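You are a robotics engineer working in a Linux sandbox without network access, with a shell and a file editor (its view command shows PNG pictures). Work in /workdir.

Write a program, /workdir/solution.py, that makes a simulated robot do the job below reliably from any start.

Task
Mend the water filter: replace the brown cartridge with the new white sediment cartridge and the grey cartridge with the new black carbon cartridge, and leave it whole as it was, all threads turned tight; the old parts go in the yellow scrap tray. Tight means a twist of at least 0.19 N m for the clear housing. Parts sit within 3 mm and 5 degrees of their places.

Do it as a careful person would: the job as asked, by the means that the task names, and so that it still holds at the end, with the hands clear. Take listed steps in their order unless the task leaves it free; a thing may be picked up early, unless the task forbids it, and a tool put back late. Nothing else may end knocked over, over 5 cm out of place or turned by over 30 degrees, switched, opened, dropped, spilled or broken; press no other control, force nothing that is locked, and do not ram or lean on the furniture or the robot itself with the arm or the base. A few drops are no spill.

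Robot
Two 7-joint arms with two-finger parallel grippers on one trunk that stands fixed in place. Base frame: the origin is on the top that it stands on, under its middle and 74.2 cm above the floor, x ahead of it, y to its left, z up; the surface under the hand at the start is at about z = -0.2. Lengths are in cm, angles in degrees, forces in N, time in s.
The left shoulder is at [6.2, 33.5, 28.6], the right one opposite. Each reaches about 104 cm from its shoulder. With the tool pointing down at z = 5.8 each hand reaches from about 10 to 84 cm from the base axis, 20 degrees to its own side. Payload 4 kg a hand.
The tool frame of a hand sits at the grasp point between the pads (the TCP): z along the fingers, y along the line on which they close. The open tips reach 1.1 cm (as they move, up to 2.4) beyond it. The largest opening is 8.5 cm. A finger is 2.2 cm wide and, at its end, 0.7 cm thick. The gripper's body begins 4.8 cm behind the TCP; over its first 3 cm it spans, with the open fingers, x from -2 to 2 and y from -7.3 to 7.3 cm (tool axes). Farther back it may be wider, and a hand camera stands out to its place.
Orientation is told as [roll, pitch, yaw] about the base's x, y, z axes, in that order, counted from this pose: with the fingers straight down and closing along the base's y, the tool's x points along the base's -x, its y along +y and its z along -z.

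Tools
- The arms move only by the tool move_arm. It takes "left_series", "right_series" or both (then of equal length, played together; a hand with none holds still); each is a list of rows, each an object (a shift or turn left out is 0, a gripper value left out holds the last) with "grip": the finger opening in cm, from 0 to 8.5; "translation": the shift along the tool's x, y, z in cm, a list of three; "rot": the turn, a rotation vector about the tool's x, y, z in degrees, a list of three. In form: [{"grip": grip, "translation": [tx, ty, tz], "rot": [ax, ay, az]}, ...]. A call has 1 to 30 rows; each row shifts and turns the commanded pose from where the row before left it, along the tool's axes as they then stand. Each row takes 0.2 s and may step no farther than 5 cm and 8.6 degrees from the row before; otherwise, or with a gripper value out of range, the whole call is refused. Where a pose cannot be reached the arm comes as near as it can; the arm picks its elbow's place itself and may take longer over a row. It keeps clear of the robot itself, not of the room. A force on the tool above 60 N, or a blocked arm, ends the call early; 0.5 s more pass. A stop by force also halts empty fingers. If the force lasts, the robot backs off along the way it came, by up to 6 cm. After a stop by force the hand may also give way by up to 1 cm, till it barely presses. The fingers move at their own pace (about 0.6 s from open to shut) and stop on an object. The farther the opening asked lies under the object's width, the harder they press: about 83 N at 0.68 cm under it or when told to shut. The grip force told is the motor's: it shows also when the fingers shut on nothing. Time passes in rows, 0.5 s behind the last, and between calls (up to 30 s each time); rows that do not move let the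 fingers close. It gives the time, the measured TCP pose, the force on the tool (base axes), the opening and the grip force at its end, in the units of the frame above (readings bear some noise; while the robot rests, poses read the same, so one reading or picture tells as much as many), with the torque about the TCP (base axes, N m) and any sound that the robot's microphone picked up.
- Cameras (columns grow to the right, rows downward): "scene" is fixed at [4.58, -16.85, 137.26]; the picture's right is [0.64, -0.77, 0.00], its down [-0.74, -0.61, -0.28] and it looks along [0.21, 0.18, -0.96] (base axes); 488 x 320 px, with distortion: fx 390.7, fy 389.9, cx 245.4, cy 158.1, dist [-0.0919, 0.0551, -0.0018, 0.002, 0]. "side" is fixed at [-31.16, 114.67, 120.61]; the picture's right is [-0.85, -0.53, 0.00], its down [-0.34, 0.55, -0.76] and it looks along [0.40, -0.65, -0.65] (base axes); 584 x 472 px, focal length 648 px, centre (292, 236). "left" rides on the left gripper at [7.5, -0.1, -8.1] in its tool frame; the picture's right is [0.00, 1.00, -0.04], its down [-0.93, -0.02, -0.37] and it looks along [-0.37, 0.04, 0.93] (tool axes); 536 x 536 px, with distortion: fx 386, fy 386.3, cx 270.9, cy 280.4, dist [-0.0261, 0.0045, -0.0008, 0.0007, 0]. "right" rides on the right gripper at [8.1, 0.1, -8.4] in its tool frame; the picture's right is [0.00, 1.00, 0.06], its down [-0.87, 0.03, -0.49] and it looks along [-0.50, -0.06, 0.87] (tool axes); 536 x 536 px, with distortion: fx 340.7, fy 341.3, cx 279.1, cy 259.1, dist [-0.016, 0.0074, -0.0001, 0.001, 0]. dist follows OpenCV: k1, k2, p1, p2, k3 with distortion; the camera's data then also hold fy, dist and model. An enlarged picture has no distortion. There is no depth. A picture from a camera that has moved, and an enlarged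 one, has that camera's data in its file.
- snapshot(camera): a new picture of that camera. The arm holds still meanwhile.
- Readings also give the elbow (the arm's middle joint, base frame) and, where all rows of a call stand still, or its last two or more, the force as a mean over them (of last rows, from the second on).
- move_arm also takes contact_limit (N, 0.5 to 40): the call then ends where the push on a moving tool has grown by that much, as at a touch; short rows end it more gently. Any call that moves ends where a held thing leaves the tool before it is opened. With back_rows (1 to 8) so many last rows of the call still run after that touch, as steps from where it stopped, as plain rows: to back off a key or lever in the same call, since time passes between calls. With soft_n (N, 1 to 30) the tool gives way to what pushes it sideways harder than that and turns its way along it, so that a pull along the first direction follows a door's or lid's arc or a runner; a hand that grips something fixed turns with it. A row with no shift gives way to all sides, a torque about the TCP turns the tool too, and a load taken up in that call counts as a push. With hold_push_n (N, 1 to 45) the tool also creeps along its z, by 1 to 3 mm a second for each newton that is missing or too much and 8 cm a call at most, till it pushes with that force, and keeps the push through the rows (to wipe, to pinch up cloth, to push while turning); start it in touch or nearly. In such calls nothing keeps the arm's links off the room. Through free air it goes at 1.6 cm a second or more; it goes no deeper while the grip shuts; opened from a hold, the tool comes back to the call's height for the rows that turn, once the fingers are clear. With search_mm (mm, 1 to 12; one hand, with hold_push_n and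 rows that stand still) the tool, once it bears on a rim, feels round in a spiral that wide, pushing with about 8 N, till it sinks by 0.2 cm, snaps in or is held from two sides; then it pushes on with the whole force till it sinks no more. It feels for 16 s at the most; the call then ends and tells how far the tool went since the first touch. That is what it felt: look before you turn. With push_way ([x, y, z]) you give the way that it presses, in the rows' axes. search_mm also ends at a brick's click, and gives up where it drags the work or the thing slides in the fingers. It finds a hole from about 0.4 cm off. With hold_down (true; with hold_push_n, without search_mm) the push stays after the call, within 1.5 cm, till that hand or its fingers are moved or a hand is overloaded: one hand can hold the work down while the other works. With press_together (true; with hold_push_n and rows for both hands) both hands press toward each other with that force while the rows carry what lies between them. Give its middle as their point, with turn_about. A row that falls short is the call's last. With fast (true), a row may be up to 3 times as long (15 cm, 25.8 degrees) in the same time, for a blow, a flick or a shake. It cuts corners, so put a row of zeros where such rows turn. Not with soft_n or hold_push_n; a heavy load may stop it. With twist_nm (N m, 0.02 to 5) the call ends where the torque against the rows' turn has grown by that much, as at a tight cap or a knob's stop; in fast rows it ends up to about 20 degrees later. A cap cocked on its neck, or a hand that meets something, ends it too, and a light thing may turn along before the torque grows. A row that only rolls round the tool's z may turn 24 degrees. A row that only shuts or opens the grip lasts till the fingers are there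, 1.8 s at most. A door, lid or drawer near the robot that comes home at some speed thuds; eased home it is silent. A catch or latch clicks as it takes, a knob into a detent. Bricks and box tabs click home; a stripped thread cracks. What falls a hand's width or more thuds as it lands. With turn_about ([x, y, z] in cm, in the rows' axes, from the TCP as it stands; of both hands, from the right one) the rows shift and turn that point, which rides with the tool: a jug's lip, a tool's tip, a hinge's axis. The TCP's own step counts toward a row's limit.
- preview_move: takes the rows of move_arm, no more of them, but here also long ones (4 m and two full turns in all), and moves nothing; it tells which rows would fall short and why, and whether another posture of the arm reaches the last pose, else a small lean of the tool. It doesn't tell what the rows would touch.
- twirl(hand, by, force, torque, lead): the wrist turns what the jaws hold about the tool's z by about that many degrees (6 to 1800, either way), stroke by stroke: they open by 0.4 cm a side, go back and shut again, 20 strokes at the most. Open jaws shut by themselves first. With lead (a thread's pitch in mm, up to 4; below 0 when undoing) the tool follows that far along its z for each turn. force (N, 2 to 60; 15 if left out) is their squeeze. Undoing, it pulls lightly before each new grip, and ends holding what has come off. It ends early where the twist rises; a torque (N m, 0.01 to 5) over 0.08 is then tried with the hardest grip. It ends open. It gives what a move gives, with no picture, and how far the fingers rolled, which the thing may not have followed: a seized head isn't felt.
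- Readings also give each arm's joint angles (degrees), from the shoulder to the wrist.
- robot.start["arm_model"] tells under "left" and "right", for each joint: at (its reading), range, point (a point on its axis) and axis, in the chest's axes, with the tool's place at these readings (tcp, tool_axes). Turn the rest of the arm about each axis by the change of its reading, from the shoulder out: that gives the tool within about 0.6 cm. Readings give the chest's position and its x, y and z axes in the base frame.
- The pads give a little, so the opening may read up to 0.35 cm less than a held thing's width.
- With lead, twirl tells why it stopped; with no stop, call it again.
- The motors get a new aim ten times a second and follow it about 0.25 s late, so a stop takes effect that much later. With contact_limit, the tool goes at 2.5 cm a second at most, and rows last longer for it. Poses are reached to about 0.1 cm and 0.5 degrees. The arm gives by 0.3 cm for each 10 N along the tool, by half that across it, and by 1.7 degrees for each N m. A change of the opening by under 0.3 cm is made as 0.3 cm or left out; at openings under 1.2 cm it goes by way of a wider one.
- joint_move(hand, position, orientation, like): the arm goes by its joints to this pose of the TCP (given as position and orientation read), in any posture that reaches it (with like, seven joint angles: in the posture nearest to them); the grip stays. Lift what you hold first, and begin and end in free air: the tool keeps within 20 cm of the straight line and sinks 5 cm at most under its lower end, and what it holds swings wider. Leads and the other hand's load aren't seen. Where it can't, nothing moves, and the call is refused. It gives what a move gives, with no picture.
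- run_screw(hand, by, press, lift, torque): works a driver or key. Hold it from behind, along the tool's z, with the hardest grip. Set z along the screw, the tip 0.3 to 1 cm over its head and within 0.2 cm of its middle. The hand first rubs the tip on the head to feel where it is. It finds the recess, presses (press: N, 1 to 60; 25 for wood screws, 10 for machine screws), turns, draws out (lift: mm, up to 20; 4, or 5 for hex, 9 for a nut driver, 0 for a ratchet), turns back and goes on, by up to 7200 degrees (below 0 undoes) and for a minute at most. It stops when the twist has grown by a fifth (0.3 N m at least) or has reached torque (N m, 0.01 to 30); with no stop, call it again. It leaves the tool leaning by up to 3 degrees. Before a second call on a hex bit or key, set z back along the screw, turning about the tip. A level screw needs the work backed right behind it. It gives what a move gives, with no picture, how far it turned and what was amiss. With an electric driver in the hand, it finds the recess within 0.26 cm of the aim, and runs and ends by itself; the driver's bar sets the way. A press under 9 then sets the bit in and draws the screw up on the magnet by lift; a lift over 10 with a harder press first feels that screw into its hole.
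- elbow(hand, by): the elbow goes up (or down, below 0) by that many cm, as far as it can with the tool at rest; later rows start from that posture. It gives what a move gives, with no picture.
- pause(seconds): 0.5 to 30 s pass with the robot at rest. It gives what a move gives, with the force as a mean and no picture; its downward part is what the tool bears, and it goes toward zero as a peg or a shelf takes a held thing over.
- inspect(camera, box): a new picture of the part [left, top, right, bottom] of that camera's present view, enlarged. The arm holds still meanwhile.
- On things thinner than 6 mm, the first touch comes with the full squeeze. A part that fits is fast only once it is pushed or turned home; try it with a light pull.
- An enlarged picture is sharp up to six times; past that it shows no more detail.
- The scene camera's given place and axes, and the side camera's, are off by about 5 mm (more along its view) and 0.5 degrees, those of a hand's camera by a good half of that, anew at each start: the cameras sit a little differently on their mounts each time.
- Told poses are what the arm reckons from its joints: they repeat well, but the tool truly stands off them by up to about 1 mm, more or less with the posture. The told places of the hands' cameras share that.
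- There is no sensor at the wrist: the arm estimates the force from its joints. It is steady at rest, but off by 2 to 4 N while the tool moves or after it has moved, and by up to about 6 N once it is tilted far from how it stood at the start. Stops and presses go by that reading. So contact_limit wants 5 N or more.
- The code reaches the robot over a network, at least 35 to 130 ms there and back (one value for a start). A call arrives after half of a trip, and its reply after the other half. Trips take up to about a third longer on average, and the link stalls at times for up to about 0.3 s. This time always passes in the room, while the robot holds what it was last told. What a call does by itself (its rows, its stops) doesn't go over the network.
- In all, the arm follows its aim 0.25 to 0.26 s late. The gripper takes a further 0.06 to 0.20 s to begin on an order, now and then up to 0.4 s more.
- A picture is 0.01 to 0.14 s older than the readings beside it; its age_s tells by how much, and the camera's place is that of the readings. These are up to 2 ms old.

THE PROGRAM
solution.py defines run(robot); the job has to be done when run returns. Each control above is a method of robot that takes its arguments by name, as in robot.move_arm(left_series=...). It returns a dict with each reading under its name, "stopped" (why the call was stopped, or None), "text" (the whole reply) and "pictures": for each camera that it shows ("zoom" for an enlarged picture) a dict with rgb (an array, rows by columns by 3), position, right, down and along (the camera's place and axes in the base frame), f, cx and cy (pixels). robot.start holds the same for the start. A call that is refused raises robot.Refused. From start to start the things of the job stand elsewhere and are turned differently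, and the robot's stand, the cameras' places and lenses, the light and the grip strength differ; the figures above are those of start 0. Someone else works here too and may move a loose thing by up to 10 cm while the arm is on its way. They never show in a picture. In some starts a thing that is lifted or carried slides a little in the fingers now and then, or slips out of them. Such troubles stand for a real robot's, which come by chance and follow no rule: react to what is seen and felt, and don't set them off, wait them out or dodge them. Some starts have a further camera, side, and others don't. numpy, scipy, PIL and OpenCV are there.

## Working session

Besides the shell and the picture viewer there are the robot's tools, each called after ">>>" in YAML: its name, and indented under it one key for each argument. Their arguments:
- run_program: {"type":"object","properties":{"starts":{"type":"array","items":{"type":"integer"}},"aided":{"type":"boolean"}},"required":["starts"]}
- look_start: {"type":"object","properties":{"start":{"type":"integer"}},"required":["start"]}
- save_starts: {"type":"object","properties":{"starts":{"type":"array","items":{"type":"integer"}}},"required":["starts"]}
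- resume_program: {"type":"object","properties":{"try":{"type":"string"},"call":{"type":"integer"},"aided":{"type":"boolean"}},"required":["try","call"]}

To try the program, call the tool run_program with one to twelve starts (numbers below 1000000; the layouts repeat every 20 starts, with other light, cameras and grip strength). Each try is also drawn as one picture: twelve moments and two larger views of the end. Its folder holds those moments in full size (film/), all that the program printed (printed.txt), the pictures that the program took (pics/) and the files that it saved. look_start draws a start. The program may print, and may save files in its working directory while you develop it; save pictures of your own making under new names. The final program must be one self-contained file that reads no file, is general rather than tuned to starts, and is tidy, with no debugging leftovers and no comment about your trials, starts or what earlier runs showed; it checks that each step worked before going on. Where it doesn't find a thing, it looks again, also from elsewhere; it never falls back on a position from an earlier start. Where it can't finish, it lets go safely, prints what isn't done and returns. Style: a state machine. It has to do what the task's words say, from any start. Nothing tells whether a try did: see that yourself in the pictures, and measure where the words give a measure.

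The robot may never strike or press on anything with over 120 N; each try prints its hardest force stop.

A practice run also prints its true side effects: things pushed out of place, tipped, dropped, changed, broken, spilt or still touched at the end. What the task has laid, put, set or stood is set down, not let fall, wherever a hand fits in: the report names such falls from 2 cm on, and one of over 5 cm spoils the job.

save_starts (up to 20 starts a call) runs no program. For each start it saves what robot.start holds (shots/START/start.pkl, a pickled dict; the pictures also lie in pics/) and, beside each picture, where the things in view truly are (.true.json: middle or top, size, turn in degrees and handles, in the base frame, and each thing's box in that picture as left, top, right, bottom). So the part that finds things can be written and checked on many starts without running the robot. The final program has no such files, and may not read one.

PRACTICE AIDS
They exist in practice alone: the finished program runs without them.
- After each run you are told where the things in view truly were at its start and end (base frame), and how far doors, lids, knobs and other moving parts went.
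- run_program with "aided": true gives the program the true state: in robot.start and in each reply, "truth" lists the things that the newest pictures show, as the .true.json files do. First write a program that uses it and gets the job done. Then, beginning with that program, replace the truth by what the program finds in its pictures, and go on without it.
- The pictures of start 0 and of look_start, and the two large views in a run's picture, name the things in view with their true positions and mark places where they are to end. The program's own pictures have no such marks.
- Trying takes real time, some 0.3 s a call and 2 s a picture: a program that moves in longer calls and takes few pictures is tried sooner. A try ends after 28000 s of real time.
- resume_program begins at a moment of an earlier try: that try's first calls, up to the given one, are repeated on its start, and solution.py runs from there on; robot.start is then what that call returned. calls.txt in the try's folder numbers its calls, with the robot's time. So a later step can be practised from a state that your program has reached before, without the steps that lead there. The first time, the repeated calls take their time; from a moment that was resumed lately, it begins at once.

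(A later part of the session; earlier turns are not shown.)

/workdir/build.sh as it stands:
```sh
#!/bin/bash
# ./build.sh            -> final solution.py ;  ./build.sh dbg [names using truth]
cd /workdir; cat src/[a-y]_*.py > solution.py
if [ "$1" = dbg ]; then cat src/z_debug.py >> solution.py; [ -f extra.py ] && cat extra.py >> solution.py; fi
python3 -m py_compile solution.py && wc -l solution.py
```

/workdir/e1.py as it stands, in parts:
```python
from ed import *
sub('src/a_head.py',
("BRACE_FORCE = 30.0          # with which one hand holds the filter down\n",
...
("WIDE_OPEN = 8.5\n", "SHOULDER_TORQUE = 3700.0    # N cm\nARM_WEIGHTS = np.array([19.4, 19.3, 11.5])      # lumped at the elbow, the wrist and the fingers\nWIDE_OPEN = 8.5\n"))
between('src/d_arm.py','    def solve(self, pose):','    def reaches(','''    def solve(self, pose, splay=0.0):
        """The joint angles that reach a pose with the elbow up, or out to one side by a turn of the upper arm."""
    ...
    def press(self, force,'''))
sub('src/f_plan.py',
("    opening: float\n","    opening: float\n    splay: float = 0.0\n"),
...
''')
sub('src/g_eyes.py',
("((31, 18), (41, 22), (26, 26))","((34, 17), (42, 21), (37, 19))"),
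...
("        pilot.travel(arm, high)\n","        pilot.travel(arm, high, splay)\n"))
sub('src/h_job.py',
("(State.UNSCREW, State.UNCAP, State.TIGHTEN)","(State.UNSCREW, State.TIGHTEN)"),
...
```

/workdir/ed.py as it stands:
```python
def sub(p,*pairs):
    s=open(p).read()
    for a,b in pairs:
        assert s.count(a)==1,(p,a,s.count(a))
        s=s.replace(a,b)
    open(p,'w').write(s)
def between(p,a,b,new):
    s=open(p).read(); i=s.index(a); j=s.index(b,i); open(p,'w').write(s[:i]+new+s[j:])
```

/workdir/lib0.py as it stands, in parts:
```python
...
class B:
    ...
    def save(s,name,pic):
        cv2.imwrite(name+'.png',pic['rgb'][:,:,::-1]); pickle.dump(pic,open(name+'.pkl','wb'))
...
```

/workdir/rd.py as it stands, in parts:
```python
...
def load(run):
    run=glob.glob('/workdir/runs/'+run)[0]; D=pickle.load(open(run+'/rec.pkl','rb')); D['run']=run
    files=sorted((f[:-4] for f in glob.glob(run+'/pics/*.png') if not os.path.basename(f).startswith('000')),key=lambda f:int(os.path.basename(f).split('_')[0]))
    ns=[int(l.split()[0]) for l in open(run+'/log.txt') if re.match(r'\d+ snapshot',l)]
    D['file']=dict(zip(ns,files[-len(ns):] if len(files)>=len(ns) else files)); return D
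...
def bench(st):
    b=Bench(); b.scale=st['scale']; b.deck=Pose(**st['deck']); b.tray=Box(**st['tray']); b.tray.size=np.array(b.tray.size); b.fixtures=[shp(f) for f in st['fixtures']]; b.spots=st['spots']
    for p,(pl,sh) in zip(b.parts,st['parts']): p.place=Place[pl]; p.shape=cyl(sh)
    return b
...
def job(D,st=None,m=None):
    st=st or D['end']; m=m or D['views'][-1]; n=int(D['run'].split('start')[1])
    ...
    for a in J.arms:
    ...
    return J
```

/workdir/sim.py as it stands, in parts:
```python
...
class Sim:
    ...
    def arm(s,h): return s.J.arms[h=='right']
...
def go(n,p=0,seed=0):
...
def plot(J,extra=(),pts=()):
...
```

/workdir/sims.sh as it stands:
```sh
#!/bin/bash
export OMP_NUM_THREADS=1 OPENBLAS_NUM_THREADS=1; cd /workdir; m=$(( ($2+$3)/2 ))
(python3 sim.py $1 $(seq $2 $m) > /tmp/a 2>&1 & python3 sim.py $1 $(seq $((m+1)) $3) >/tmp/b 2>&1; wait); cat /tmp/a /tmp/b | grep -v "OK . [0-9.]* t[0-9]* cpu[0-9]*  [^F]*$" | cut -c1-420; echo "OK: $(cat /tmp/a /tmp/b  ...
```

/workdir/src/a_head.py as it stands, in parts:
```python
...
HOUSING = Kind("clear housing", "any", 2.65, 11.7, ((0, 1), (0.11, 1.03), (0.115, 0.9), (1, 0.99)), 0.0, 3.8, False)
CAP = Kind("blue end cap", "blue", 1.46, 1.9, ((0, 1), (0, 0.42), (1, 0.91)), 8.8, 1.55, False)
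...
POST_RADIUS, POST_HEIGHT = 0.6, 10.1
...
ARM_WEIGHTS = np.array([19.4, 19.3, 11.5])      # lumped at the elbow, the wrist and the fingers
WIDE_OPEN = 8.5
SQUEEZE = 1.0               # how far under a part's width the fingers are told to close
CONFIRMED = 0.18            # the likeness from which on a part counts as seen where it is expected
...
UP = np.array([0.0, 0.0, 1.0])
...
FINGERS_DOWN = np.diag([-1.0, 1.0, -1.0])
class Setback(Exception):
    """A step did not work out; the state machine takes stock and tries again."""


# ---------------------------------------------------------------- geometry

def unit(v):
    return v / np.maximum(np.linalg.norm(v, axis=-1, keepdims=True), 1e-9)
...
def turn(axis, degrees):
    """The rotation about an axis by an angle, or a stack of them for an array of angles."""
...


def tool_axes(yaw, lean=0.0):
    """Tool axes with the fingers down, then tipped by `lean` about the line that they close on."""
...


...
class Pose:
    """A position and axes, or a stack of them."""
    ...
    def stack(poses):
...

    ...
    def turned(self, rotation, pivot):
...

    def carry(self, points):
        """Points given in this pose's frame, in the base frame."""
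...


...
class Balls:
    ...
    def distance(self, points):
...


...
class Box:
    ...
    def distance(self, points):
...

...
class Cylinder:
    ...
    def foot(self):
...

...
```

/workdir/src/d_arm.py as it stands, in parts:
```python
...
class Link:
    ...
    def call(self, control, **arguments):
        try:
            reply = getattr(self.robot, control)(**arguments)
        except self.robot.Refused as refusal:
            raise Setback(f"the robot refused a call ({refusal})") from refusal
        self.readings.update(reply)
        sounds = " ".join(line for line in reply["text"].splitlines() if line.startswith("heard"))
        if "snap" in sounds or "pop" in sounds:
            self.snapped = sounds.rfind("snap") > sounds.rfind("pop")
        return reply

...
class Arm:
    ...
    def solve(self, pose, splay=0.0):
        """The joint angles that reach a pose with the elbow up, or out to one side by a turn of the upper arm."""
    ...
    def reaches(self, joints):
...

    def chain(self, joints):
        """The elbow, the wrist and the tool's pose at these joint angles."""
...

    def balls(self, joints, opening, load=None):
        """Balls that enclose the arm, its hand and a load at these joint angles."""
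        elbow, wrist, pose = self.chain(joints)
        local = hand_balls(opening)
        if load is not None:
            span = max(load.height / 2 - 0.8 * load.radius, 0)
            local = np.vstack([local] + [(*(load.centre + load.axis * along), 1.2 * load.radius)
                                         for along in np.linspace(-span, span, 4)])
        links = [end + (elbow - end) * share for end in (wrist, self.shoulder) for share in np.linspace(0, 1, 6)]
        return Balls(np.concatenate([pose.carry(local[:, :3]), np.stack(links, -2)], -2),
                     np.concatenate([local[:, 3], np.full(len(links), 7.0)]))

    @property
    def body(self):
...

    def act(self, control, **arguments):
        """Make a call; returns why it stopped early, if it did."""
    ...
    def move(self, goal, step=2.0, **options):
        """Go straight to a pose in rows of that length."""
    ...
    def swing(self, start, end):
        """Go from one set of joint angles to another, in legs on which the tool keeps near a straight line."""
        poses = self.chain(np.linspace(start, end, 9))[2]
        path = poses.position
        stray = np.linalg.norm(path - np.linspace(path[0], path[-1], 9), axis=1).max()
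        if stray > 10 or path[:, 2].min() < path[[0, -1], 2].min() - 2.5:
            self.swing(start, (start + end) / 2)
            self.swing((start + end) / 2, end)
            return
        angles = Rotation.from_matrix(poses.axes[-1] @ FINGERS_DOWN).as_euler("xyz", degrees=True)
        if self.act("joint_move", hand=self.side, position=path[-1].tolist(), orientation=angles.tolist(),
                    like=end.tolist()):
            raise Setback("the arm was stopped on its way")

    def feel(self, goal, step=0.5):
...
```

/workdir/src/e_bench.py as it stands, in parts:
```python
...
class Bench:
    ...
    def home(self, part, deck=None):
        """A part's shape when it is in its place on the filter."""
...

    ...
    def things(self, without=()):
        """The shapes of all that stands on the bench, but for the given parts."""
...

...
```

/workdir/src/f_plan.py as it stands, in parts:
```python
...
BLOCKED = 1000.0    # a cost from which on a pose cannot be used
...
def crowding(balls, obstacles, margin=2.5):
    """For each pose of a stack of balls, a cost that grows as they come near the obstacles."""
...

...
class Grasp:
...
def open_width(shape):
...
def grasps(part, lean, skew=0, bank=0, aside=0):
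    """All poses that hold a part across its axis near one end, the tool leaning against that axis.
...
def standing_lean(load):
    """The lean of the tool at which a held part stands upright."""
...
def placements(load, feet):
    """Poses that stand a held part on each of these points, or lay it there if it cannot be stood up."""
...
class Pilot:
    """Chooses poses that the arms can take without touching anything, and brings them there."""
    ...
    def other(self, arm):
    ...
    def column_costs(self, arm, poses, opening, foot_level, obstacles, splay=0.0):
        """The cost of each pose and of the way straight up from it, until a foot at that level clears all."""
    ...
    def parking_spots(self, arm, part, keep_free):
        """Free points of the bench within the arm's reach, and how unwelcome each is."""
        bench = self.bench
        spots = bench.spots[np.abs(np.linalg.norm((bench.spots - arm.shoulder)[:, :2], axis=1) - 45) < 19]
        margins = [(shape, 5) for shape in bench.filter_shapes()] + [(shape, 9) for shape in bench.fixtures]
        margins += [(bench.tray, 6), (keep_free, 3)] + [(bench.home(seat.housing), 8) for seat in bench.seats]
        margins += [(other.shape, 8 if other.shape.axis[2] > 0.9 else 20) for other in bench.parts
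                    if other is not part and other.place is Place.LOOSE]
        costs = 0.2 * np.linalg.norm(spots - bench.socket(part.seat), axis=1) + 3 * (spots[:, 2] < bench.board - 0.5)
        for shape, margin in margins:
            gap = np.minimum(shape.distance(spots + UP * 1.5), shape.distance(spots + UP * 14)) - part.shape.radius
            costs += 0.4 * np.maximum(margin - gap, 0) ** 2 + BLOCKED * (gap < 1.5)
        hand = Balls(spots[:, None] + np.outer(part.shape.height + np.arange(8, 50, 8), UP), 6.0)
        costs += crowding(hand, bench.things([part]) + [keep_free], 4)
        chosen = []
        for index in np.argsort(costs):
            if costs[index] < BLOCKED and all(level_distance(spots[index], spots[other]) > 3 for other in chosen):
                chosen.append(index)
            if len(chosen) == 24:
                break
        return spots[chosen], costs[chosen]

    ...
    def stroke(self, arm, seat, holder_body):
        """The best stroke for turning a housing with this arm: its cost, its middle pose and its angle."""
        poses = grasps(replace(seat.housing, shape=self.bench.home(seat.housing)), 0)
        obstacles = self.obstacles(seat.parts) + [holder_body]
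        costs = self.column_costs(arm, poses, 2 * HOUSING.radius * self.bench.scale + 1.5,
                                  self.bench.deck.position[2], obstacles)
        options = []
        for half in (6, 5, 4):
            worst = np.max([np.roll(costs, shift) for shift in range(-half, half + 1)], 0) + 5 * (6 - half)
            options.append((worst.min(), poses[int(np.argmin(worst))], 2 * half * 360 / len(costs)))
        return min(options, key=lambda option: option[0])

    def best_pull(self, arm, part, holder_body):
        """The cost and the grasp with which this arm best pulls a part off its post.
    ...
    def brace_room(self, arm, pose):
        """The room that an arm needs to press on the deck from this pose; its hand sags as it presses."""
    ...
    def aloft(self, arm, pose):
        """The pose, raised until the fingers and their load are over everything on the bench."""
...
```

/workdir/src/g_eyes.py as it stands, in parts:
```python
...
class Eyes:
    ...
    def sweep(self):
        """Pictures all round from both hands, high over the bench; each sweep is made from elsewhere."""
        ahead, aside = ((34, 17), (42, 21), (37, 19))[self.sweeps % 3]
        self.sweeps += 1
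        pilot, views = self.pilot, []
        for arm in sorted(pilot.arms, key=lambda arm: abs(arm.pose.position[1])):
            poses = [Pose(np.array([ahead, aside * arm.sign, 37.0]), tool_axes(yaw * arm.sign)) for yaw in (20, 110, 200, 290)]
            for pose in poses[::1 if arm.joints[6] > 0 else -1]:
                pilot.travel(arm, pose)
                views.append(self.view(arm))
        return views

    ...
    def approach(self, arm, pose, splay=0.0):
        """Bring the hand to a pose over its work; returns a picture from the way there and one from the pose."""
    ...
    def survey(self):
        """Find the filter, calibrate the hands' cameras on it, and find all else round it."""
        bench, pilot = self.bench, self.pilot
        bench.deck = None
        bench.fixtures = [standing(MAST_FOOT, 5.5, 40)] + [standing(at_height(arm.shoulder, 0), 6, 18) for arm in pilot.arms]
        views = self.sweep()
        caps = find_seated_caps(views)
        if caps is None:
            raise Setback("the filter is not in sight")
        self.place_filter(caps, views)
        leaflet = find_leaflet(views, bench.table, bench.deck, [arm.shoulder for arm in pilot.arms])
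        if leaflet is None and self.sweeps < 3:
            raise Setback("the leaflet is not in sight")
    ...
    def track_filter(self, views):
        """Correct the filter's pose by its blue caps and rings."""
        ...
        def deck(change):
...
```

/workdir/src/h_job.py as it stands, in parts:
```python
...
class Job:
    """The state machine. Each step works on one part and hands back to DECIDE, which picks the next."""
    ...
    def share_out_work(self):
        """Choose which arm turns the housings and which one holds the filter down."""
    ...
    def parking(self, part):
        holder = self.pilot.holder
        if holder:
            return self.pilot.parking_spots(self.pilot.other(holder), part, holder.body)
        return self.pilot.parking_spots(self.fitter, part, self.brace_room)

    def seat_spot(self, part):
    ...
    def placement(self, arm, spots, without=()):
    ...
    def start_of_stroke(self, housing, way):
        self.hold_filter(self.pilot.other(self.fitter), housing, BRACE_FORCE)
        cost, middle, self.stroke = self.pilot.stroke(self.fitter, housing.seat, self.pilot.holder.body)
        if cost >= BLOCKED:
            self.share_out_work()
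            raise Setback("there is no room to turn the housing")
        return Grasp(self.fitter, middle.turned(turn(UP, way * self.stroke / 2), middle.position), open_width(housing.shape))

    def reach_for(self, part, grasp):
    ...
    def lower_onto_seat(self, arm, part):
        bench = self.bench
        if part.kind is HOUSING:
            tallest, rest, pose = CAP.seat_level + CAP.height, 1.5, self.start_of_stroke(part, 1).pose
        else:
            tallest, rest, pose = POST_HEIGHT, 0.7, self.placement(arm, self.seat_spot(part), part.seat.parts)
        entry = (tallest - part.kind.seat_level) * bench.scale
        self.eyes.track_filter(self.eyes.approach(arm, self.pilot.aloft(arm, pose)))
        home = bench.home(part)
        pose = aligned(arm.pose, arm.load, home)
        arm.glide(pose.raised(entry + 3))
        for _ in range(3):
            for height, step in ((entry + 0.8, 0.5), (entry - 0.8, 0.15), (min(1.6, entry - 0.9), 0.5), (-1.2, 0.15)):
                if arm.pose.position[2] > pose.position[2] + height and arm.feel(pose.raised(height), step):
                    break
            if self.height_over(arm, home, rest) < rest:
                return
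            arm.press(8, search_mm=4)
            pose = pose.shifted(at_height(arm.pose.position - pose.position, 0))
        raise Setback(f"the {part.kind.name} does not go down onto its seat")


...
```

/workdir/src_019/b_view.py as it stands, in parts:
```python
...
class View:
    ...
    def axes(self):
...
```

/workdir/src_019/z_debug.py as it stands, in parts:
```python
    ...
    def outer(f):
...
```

```bash
cd /workdir && rm -rf src_023 && cp -r src src_023 && cat > e2.py <<'E'
from ed import *
sub('src/a_head.py',
("WIDE_OPEN = 8.5\n", "ELBOW_DRIFT = 0.27          # the share of a hand's roll by which the arm splays its elbow meanwhile\nWIDE_OPEN = 8.5\n"),
('''takes stock and tries again."""
''','''takes stock and tries again."""


class Refusal(Setback):
    """The robot would not make a move."""
'''))
sub('src/d_arm.py',
('raise Setback(f"the robot refused','raise Refusal(f"the robot refused'),
('''    def balls(self, joints, opening, load=None):
        """Balls that enclose the arm, its hand and a load at these joint angles."""
        elbow, wrist, pose = self.chain(joints)
''','''    def links(self, joints):
        """Balls that enclose the forearm, the elbow and the upper arm at these joint angles."""
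        elbow, wrist, _ = self.chain(joints)
        shares = np.linspace(-0.6, 1, 9)
        centres = [elbow + abs(share) * ((wrist if share > 0 else self.shoulder + UP * 5) - elbow) for share in shares]
        return Balls(np.stack(centres, -2), 8.5 - 1.5 * np.abs(shares))

    def balls(self, joints, opening, load=None):
        """Balls that enclose the arm, its hand and a load at these joint angles."""
        pose, links = self.chain(joints)[2], self.links(joints)
'''),
('''        links = [end + (elbow - end) * share for end in (wrist, self.shoulder) for share in np.linspace(0, 1, 6)]
        return Balls(np.concatenate([pose.carry(local[:, :3]), np.stack(links, -2)], -2),
                     np.concatenate([local[:, 3], np.full(len(links), 7.0)]))
''','''        return Balls(np.concatenate([pose.carry(local[:, :3]), links.centres], -2), np.append(local[:, 3], links.radii))
'''),
('''        shares = np.linspace(-0.6, 1, 9)
        centres = [elbow + abs(share) * ((wrist if share > 0 else self.shoulder + UP * 5) - elbow) for share in shares]
''','''        shares = np.linspace(-0.5, 1, 10)
        centres = [elbow + abs(share) * ((wrist if share > 0 else self.shoulder) - elbow) for share in shares]
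'''),
('''        if stray > 10 or path[:, 2].min() < path[[0, -1], 2].min() - 2.5:
            self.swing(start, (start + end) / 2)
            self.swing((start + end) / 2, end)
            return
        angles = Rotation.from_matrix(poses.axes[-1] @ FINGERS_DOWN).as_euler("xyz", degrees=True)
        if self.act("joint_move", hand=self.side, position=path[-1].tolist(), orientation=angles.tolist(),
                    like=end.tolist()):
            raise Setback("the arm was stopped on its way")
''','''        if stray < 10 and path[:, 2].min() > path[[0, -1], 2].min() - 2.5:
            angles = Rotation.from_matrix(poses.axes[-1] @ FINGERS_DOWN).as_euler("xyz", degrees=True)
            try:
                if self.act("joint_move", hand=self.side, position=path[-1].tolist(), orientation=angles.tolist(),
                            like=end.tolist()):
                    raise Setback("the arm was stopped on its way")
                return
            except Refusal:
                if np.abs(end - start).max() < 90:
                    raise
        self.swing(start, (start + end) / 2)
        self.swing((start + end) / 2, end)
'''))
sub('src/g_eyes.py',("6, 18) for arm","6, 33) for arm"),
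("ahead, aside = ((34, 17), (42, 21), (37, 19))[self.sweeps % 3]","ahead, aside, first_yaw = ((34, 17, 20), (42, 21, 35), (37, 19, 50))[self.sweeps % 3]"),
("            poses = [Pose(np.array([ahead, aside * arm.sign, 37.0]), tool_axes(yaw * arm.sign)) for yaw in (20, 110, 200, 290)]\n",
 "            position = np.array([ahead, aside * arm.sign, 37.0])\n            poses = [Pose(position, tool_axes(yaw * arm.sign)) for yaw in range(first_yaw, 360, 90)]\n"))
sub('sim.py',("6,18)","6,33)"))
sub('src/f_plan.py',
('''its cost, its middle pose and its angle."""
        poses = grasps(replace(seat.housing, shape=self.bench.home(seat.housing)), 0)
        obstacles = self.obstacles(seat.parts) + [holder_body]
        costs = self.column_costs(arm, poses, 2 * HOUSING.radius * self.bench.scale + 1.5,
                                  self.bench.deck.position[2], obstacles)
''','''its cost, the grasp at its middle and its angle."""
        shape = self.bench.home(seat.housing)
        poses = grasps(replace(seat.housing, shape=shape), 0)
        obstacles = self.obstacles(seat.parts) + [holder_body]
        costs = self.column_costs(arm, poses, 2 * shape.radius + 1.5, shape.foot[2], obstacles)
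'''),
('''        return min(options, key=lambda option: option[0])

    def best_pull''','''        cost, pose, angle = min(options, key=lambda option: option[0])
        splays = np.array([0, -0.5, 0.5]) * ELBOW_DRIFT * angle
        drifted = np.array([[arm.solve(pose, middle + drift) for drift in splays] for middle in splays])
        elbow_costs = crowding(arm.links(drifted), obstacles, 4).max(1)
        return cost + elbow_costs.min(), Grasp(arm, pose, open_width(shape), splays[np.argmin(elbow_costs)]), angle

    def best_pull'''))
sub('src/h_job.py',
('''        return Grasp(self.fitter, middle.turned(turn(UP, way * self.stroke / 2), middle.position), open_width(housing.shape))
''','''        angle = way * self.stroke / 2
        pose = middle.pose.turned(turn(UP, angle), middle.pose.position)
        return replace(middle, pose=pose, splay=middle.splay + ELBOW_DRIFT * angle)
'''),
('''            tallest, rest, pose = CAP.seat_level + CAP.height, 1.5, self.start_of_stroke(part, 1).pose
        else:
            tallest, rest, pose = POST_HEIGHT, 0.7, self.placement(arm, self.seat_spot(part), part.seat.parts)
''','''            grasp = self.start_of_stroke(part, 1)
            tallest, rest, splay, pose = CAP.seat_level + CAP.height, 1.5, grasp.splay, grasp.pose
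        else:
            tallest, rest, splay, pose = POST_HEIGHT, 0.7, 0, self.placement(arm, self.seat_spot(part), part.seat.parts)
'''),
("self.eyes.track_filter(self.eyes.approach(arm, self.pilot.aloft(arm, pose)))","self.eyes.track_filter(self.eyes.approach(arm, self.pilot.aloft(arm, pose), splay))"))
E
python3 e2.py && ./build.sh dbg && head -5 dev.py && cat > t25.py <<'E'
from sim import *
_s=Job.start_of_stroke
def sos(J,h,way):
    g=_s(J,h,way); a=g.arm; H=J.pilot.holder
    if way>0:
        gaps=[(H.body.distance(B.centres)-B.radii).min() for B in (a.links(a.solve(g.pose,g.splay-k*ELBOW_DRIFT*J.stroke)) for k in (0,1))]
        B=a.balls(a.solve(g.pose),7)
        print('   ',a.side[0],'out %.0f'%(g.splay*a.sign),'gap %.1f %.1f'%tuple(gaps),'hand %.1f'%(H.body.distance(B.centres)-B.radii)[:24].min(),file=sys.stderr,end='')
    return g
Job.start_of_stroke=sos
for n in sys.argv[1:]: go(int(n))
E
export OMP_NUM_THREADS=1 OPENBLAS_NUM_THREADS=1; (python3 t25.py $(seq 0 9) >/tmp/a 2>&1 & python3 t25.py $(seq 10 19) > /tmp/b 2>&1; wait); cat /tmp/a /tmp/b | cut -c1-250
```

```text
2252 solution.py
import glob,pickle,time,sys
import numpy as np
np.set_printoptions(precision=2,suppress=True,linewidth=200)
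for f in sorted(glob.glob('/workdir/src/[a-y]_*.py')): exec(compile(open(f).read(),f,'exec'))
from vd import mont
0 FAIL None None t1516 cpu11 {'SURVEY: Expected `rot_vec` to have shape (3,) or': 8}  
1 FAIL None None t1551 cpu11 {'SURVEY: Expected `rot_vec` to have shape (3,) or': 8}  
2 FAIL None None t1526 cpu10 {'SURVEY: Expected `rot_vec` to have shape (3,) or': 8}  
3 FAIL None None t1498 cpu10 {'SURVEY: Expected `rot_vec` to have shape (3,) or': 8}  
4 FAIL None None t1533 cpu11 {'SURVEY: Expected `rot_vec` to have shape (3,) or': 8}  
5 FAIL None None t1570 cpu11 {'SURVEY: Expected `rot_vec` to have shape (3,) or': 8}  
6 FAIL None None t1518 cpu10 {'SURVEY: Expected `rot_vec` to have shape (3,) or': 8}  
7 FAIL None None t1520 cpu10 {'SURVEY: Expected `rot_vec` to have shape (3,) or': 8}  
8 FAIL None None t1558 cpu11 {'SURVEY: Expected `rot_vec` to have shape (3,) or': 8}  
9 FAIL None None t1493 cpu11 {'SURVEY: Expected `rot_vec` to have shape (3,) or': 8}  
10 FAIL None None t1443 cpu10 {'SURVEY: Expected `rot_vec` to have shape (3,) or': 8}  
11 FAIL None None t1518 cpu10 {'SURVEY: Expected `rot_vec` to have shape (3,) or': 8}  
12 FAIL None None t1510 cpu11 {'SURVEY: Expected `rot_vec` to have shape (3,) or': 8}  
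13 FAIL None None t1537 cpu11 {'SURVEY: Expected `rot_vec` to have shape (3,) or': 8}  
14 FAIL None None t1495 cpu10 {'SURVEY: Expected `rot_vec` to have shape (3,) or': 8}  
15 FAIL None None t1523 cpu10 {'SURVEY: Expected `rot_vec` to have shape (3,) or': 8}  
16 FAIL None None t1457 cpu10 {'SURVEY: Expected `rot_vec` to have shape (3,) or': 8}  
17 FAIL None None t1526 cpu9 {'SURVEY: Expected `rot_vec` to have shape (3,) or': 8}  
18 FAIL None None t1475 cpu10 {'SURVEY: Expected `rot_vec` to have shape (3,) or': 8}  
19 FAIL None None t1507 cpu10 {'SURVEY: Expected `rot_vec` to have shape (3,) or': 8}  
```

```bash
cd /workdir && cat > e2.py <<'E'
from ed import *
sub('src/f_plan.py',
('''        drifted = np.array([[arm.solve(pose, middle + drift) for drift in splays] for middle in splays])
        elbow_costs = crowding(arm.links(drifted), obstacles, 4).max(1)
''','''        drifted = np.array([arm.solve(pose, middle + drift) for middle in splays for drift in splays])
        elbow_costs = crowding(arm.links(drifted), obstacles, 4).reshape(3, 3).max(1)
'''))
E
python3 e2.py && ./build.sh dbg; export OMP_NUM_THREADS=1 OPENBLAS_NUM_THREADS=1; (python3 t25.py $(seq 0 9) >/tmp/a 2>&1 & python3 t25.py $(seq 10 19) > /tmp/b 2>&1; wait); cat /tmp/a /tmp/b | cut -c1-250
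```

```text
2252 solution.py
0 OK l 144.0 t1292 cpu11   
1 OK r 144.0 t1305 cpu10   
2 OK r 144.0 t1296 cpu14   
3 OK r 144.0 t1297 cpu11   
4 OK l 144.0 t1290 cpu12   
5 OK r 144.0 t1322 cpu7   
6 OK l 144.0 t1356 cpu15  ['Sbla1'] 
7 OK r 144.0 t1345 cpu14  ['Sbla1'] 
8 OK r 144.0 t1321 cpu15   
9 OK l 144.0 t1355 cpu12  ['Swhi1'] 
    l out 19 gap 4.3 7.9 hand 0.7    l out 0 gap 3.2 6.7 hand 1.5    r out -39 gap 10.3 6.1 hand 1.1    r out -19 gap 13.3 9.7 hand 1.8    r out -39 gap 7.6 4.1 hand 1.4    r out -19 gap 8.9 5.3 hand 3.5    r out -39 gap 8.9 3.3 hand 0.7    r out -19
11 OK r 144.0 t1314 cpu13   
12 OK r 144.0 t1293 cpu18   
13 OK l 144.0 t1305 cpu8   
14 OK l 144.0 t1323 cpu8   
15 OK l 144.0 t1322 cpu15   
16 OK r 144.0 t1304 cpu11   
17 OK r 144.0 t1293 cpu15   
18 OK l 144.0 t1318 cpu11   
19 OK r 144.0 t1293 cpu16   
    l out 19 gap 13.4 13.4 hand 1.3    l out 19 gap 14.1 14.1 hand 1.5    r out -39 gap 9.6 3.9 hand 2.5    r out -19 gap 10.4 6.2 hand 5.1    r out -39 gap 8.9 4.5 hand 0.9    r out -19 gap 10.1 5.6 hand 3.4    l out 13 gap 7.4 10.9 hand 0.9    l ou
```

```bash
cd /workdir && head -1 /tmp/b | cut -c1-300; cat /tmp/a /tmp/b | grep -o "gap [-0-9. ]*hand [-0-9.]*" | awk '{m=($2<$3)?$2:$3; printf "%s/%s ", m, $5}'; echo; ./sims.sh 0.03 40 79 | cut -c1-330
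```

```text
10 OK l 144.0 t1272 cpu20 {'UNCAP: there is no room to put the blue end cap ': 1}  
4.3/0.7 3.2/1.5 6.1/1.1 9.7/1.8 4.1/1.4 5.3/3.5 3.3/0.7 5.9/0.8 7.4/1.8 4.5/2.0 2.6/0.9 4.6/1.1 5.8/1.0 2.4/1.7 2.7/0.4 5.5/1.5 4.0/0.9 7.0/0.9 4.6/1.5 3.7/4.410 13.4/1.3 14.1/1.5 3.9/2.5 6.2/5.1 4.5/0.9 5.6/3.4 7.4/0.9 4.4/0.2 4.6/2.2 1.2/1.1 6.4/1.6 3.2/4.6 5.2/0.8 10.4/4.8 4.2/0.7 5.5/1.3 5.4/3.7 2.3/2.6 3.4/2.1 7.0/1.6 
10 OK l 144.0 t1271 cpu21 {'UNCAP: there is no room to put the blue end cap ': 1}  
14 OK l 144.0 t1968 cpu26  ['Sgre2', 'Sbla7', 'Fbla5'] [('grey cartridge', ([ 23., -13.,  3.]), ([ 1. , -0.2, 0. ])), ('black carbon cartridge', ([41., -9., 3.]), ([-0.5, -0.9, 0. ]))]
15 OK l 144.0 t1571 cpu20  ['Sblu3', 'Fblu2', 'Scle1', 'Sgre1'] [('blue end cap', ([32., 3., 2.]), ([0.4, 0.9, 0. ])), ('grey cartridge', ([ 35., -24.,  3.]), ([-1. , -0.1, 0. ]))]
30 FAIL l 144.0 t536 cpu20 {'UNCAP: there is no room to put the blue end cap ': 2, 'RECOVER: there is no room to put the blue end ca': 24}  
OK: 39
```

```bash
cd /workdir && cat > t26.py <<'E'
from sim import *
_b=Pilot.best_placement
def bp(P,arm,load,feet,fc,without=()):
    r=_b(P,arm,load,feet,fc,without)
    if r[0]>=BLOCKED and arm.part:
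        print('blocked',arm.side,len(feet),feet[:3],load.centre,load.axis,standing_lean(load),file=sys.stderr)
        poses=placements(load,feet); q=arm.solve(poses); ok=arm.reaches(q); B=arm.balls(q[ok],2*load.radius+1.5); level=min(f[2] for f in feet)
        print(ok.sum(),np.array([(o.distance(B.centres)-B.radii).min(-1).max() for o in P.obstacles(without,min(level,P.bench.board))]),file=sys.stderr)
    return r
Pilot.best_placement=bp
_p=Pilot.parking_spots
def ps(P,arm,part,k):
    r=_p(P,arm,part,k); print('spots',arm.side,part.kind.name,len(r[0]),P.holder and P.holder.side,file=sys.stderr); return r
Pilot.parking_spots=ps
go(10)
E
python3 t26.py 2>&1 | cut -c1-250 | head -30
```

```text
spots left clear housing 17 right
spots left clear housing 9 right
spots left blue end cap 1 right
spots left blue end cap 0 right
spots left blue end cap 1 None
10 OK l 144.0 t1272 cpu20 {'UNCAP: there is no room to put the blue end cap ': 1}  
```

```bash
cd /workdir && cat > e2.py <<'E'
from ed import *
sub('src/f_plan.py',
('''        spots = bench.spots[np.abs(np.linalg.norm((bench.spots - arm.shoulder)[:, :2], axis=1) - 45) < 19]
''','''        stretch = np.abs(np.linalg.norm((bench.spots - arm.shoulder)[:, :2], axis=1) - 47)
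        spots, stretch = bench.spots[stretch < 27], stretch[stretch < 27]
'''),
('''        margins += [(bench.tray, 6), (keep_free, 3)] + [''','''        margins += [(bench.tray, 6)] + ['''),
('''        hand = Balls(spots[:, None] + np.outer(part.shape.height + np.arange(8, 50, 8), UP), 6.0)
        costs += crowding(hand, bench.things([part]) + [keep_free], 4)
''','''        hand = Balls(spots[:, None] + np.outer(part.shape.height + np.arange(8, 50, 8), UP), 6.0)
        load = Balls(spots[:, None] + np.outer([1.5, 14], UP), part.shape.radius + 1.5)
        costs += crowding(hand, bench.things([part]), 4) + 0.5 * np.maximum(stretch - 17, 0) ** 2
        costs += np.minimum(crowding(hand, [keep_free], 4) + crowding(load, [keep_free], 1), BLOCKED / 4)
'''))
sub('src/h_job.py',
('''        holder = self.pilot.holder
        if holder:
            return self.pilot.parking_spots(self.pilot.other(holder), part, holder.body)
        return self.pilot.parking_spots(self.fitter, part, self.brace_room)
''','''        holder = self.pilot.holder
        arm = next((arm for arm in self.arms if arm.part is part and part.kind is CAP), self.fitter)
        return self.pilot.parking_spots(arm, part, holder.body if holder else self.brace_room)
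'''))
E
python3 e2.py && ./build.sh dbg; python3 t26.py 2>&1 | cut -c1-250 | head -30; cat > t27.py <<'E'
from sim import *
ims=[]
for r in ('023_start210','023_start230'):
    D=load(r); st=[x for x in D['rec'] if x['what']=='tray'][0]['state']; J=job(D,st); J.share_out_work(); J.brace_room.centres=J.brace_room.centres[0]; ims.append(plot(J))
Image.fromarray(np.hstack(ims)).save('view/spots10.png')
E
python3 t27.py
```

```text
2254 solution.py
spots left clear housing 24 right
spots left clear housing 24 right
spots left blue end cap 24 right
spots left blue end cap 24 right
10 OK l 144.0 t1279 cpu21   
```

View /workdir/view/spots10.png

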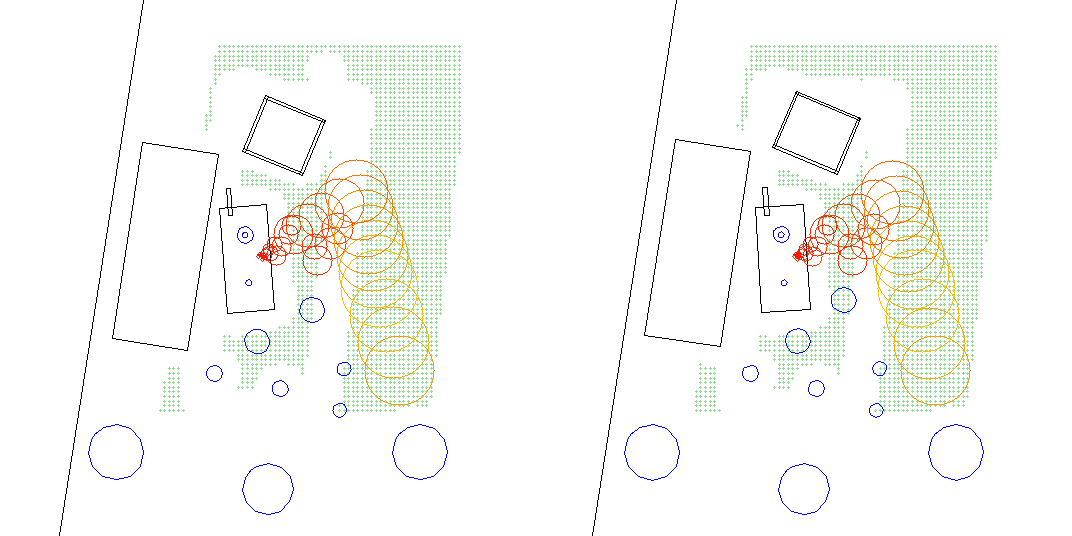

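```bash
cd /workdir && cat > e2.py <<'E'
from ed import *
sub('src/h_job.py',
('''        arm = next((arm for arm in self.arms if arm.part is part and part.kind is CAP), self.fitter)
        return self.pilot.parking_spots(arm, part, holder.body if holder else self.brace_room)
''','''        if holder:
            return self.pilot.parking_spots(self.pilot.other(holder), part, holder.body)
        return self.pilot.parking_spots(self.fitter, part, self.brace_room)
'''))
E
python3 e2.py && ./build.sh dbg; ./sims.sh 0.03 40 119 | cut -c1-300;  ./sims.sh -0.3 0 39 | cut -c1-300
```

```text
2255 solution.py
15 OK l 144.0 t1577 cpu19  ['Sblu3', 'Fblu2', 'Scle1', 'Sbla1'] [('blue end cap', ([32., 3., 2.]), ([0.4, 0.9, 0. ])), ('black carbon cartridge', ([45., 25., 3.]), ([-0.8, -0.5, 0. ]))]
25 OK r 144.0 t1636 cpu12  ['Sblu5', 'Fblu2', 'Scle1'] [('blue end cap', ([ 44., -48.,  0.]), ([-0., -0., -1.])), ('blue end cap', ([ 41., -22.,  1.]), ([-0., -0., -1.]))]
30 OK l 144.0 t1597 cpu29  ['Sbro4', 'Fbro2', 'Scle1', 'Sbla1'] [('brown cartridge', ([34., 9., 2.]), ([-0.4, -0.9, 0. ])), ('brown cartridge', ([67., 3., 2.]), ([0.8, 0.6, 0. ]))]
4 OK l 144.0 t1574 cpu18  ['Sblu3', 'Fblu1', 'Scle1', 'Sgre1'] [('blue end cap', ([42., 21., 1.]), ([-0., -0., -1.])), ('grey cartridge', ([26., -7., 2.]), ([ 0.4, -0.9, 0. ]))]
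10 OK l 144.0 t1624 cpu38  ['Sblu5', 'Fblu3', 'Scle1', 'Sbro1'] [('blue end cap', ([47., 12., 2.]), ([ 0.3, -0.9, 0. ])), ('brown cartridge', ([50., -6., 2.]), ([0.6, 0.8, 0. ]))]
27 OK r 144.0 t1560 cpu18  ['Sbla1', 'Scle2', 'Fcle1'] [('clear housing', ([47., -1., 3.]), ([-0.2, 1. , 0. ]))]
37 OK r 144.0 t1443 cpu17  ['Sgre2', 'Fgre1'] [('grey cartridge', ([ 40., -18.,  2.]), ([ 1. , -0.3, 0. ]))]
OK: 80
Still running in the background as job /tmp/bash_jobs.1000/2fee46cd5305 (pid 7954).
```

```bash
while [ ! -f /tmp/bash_jobs.1000/2fee46cd5305/rc ]; do sleep 5; done; tail -n +10 /tmp/bash_jobs.1000/2fee46cd5305/stdout
```

```text
OK: 40
```

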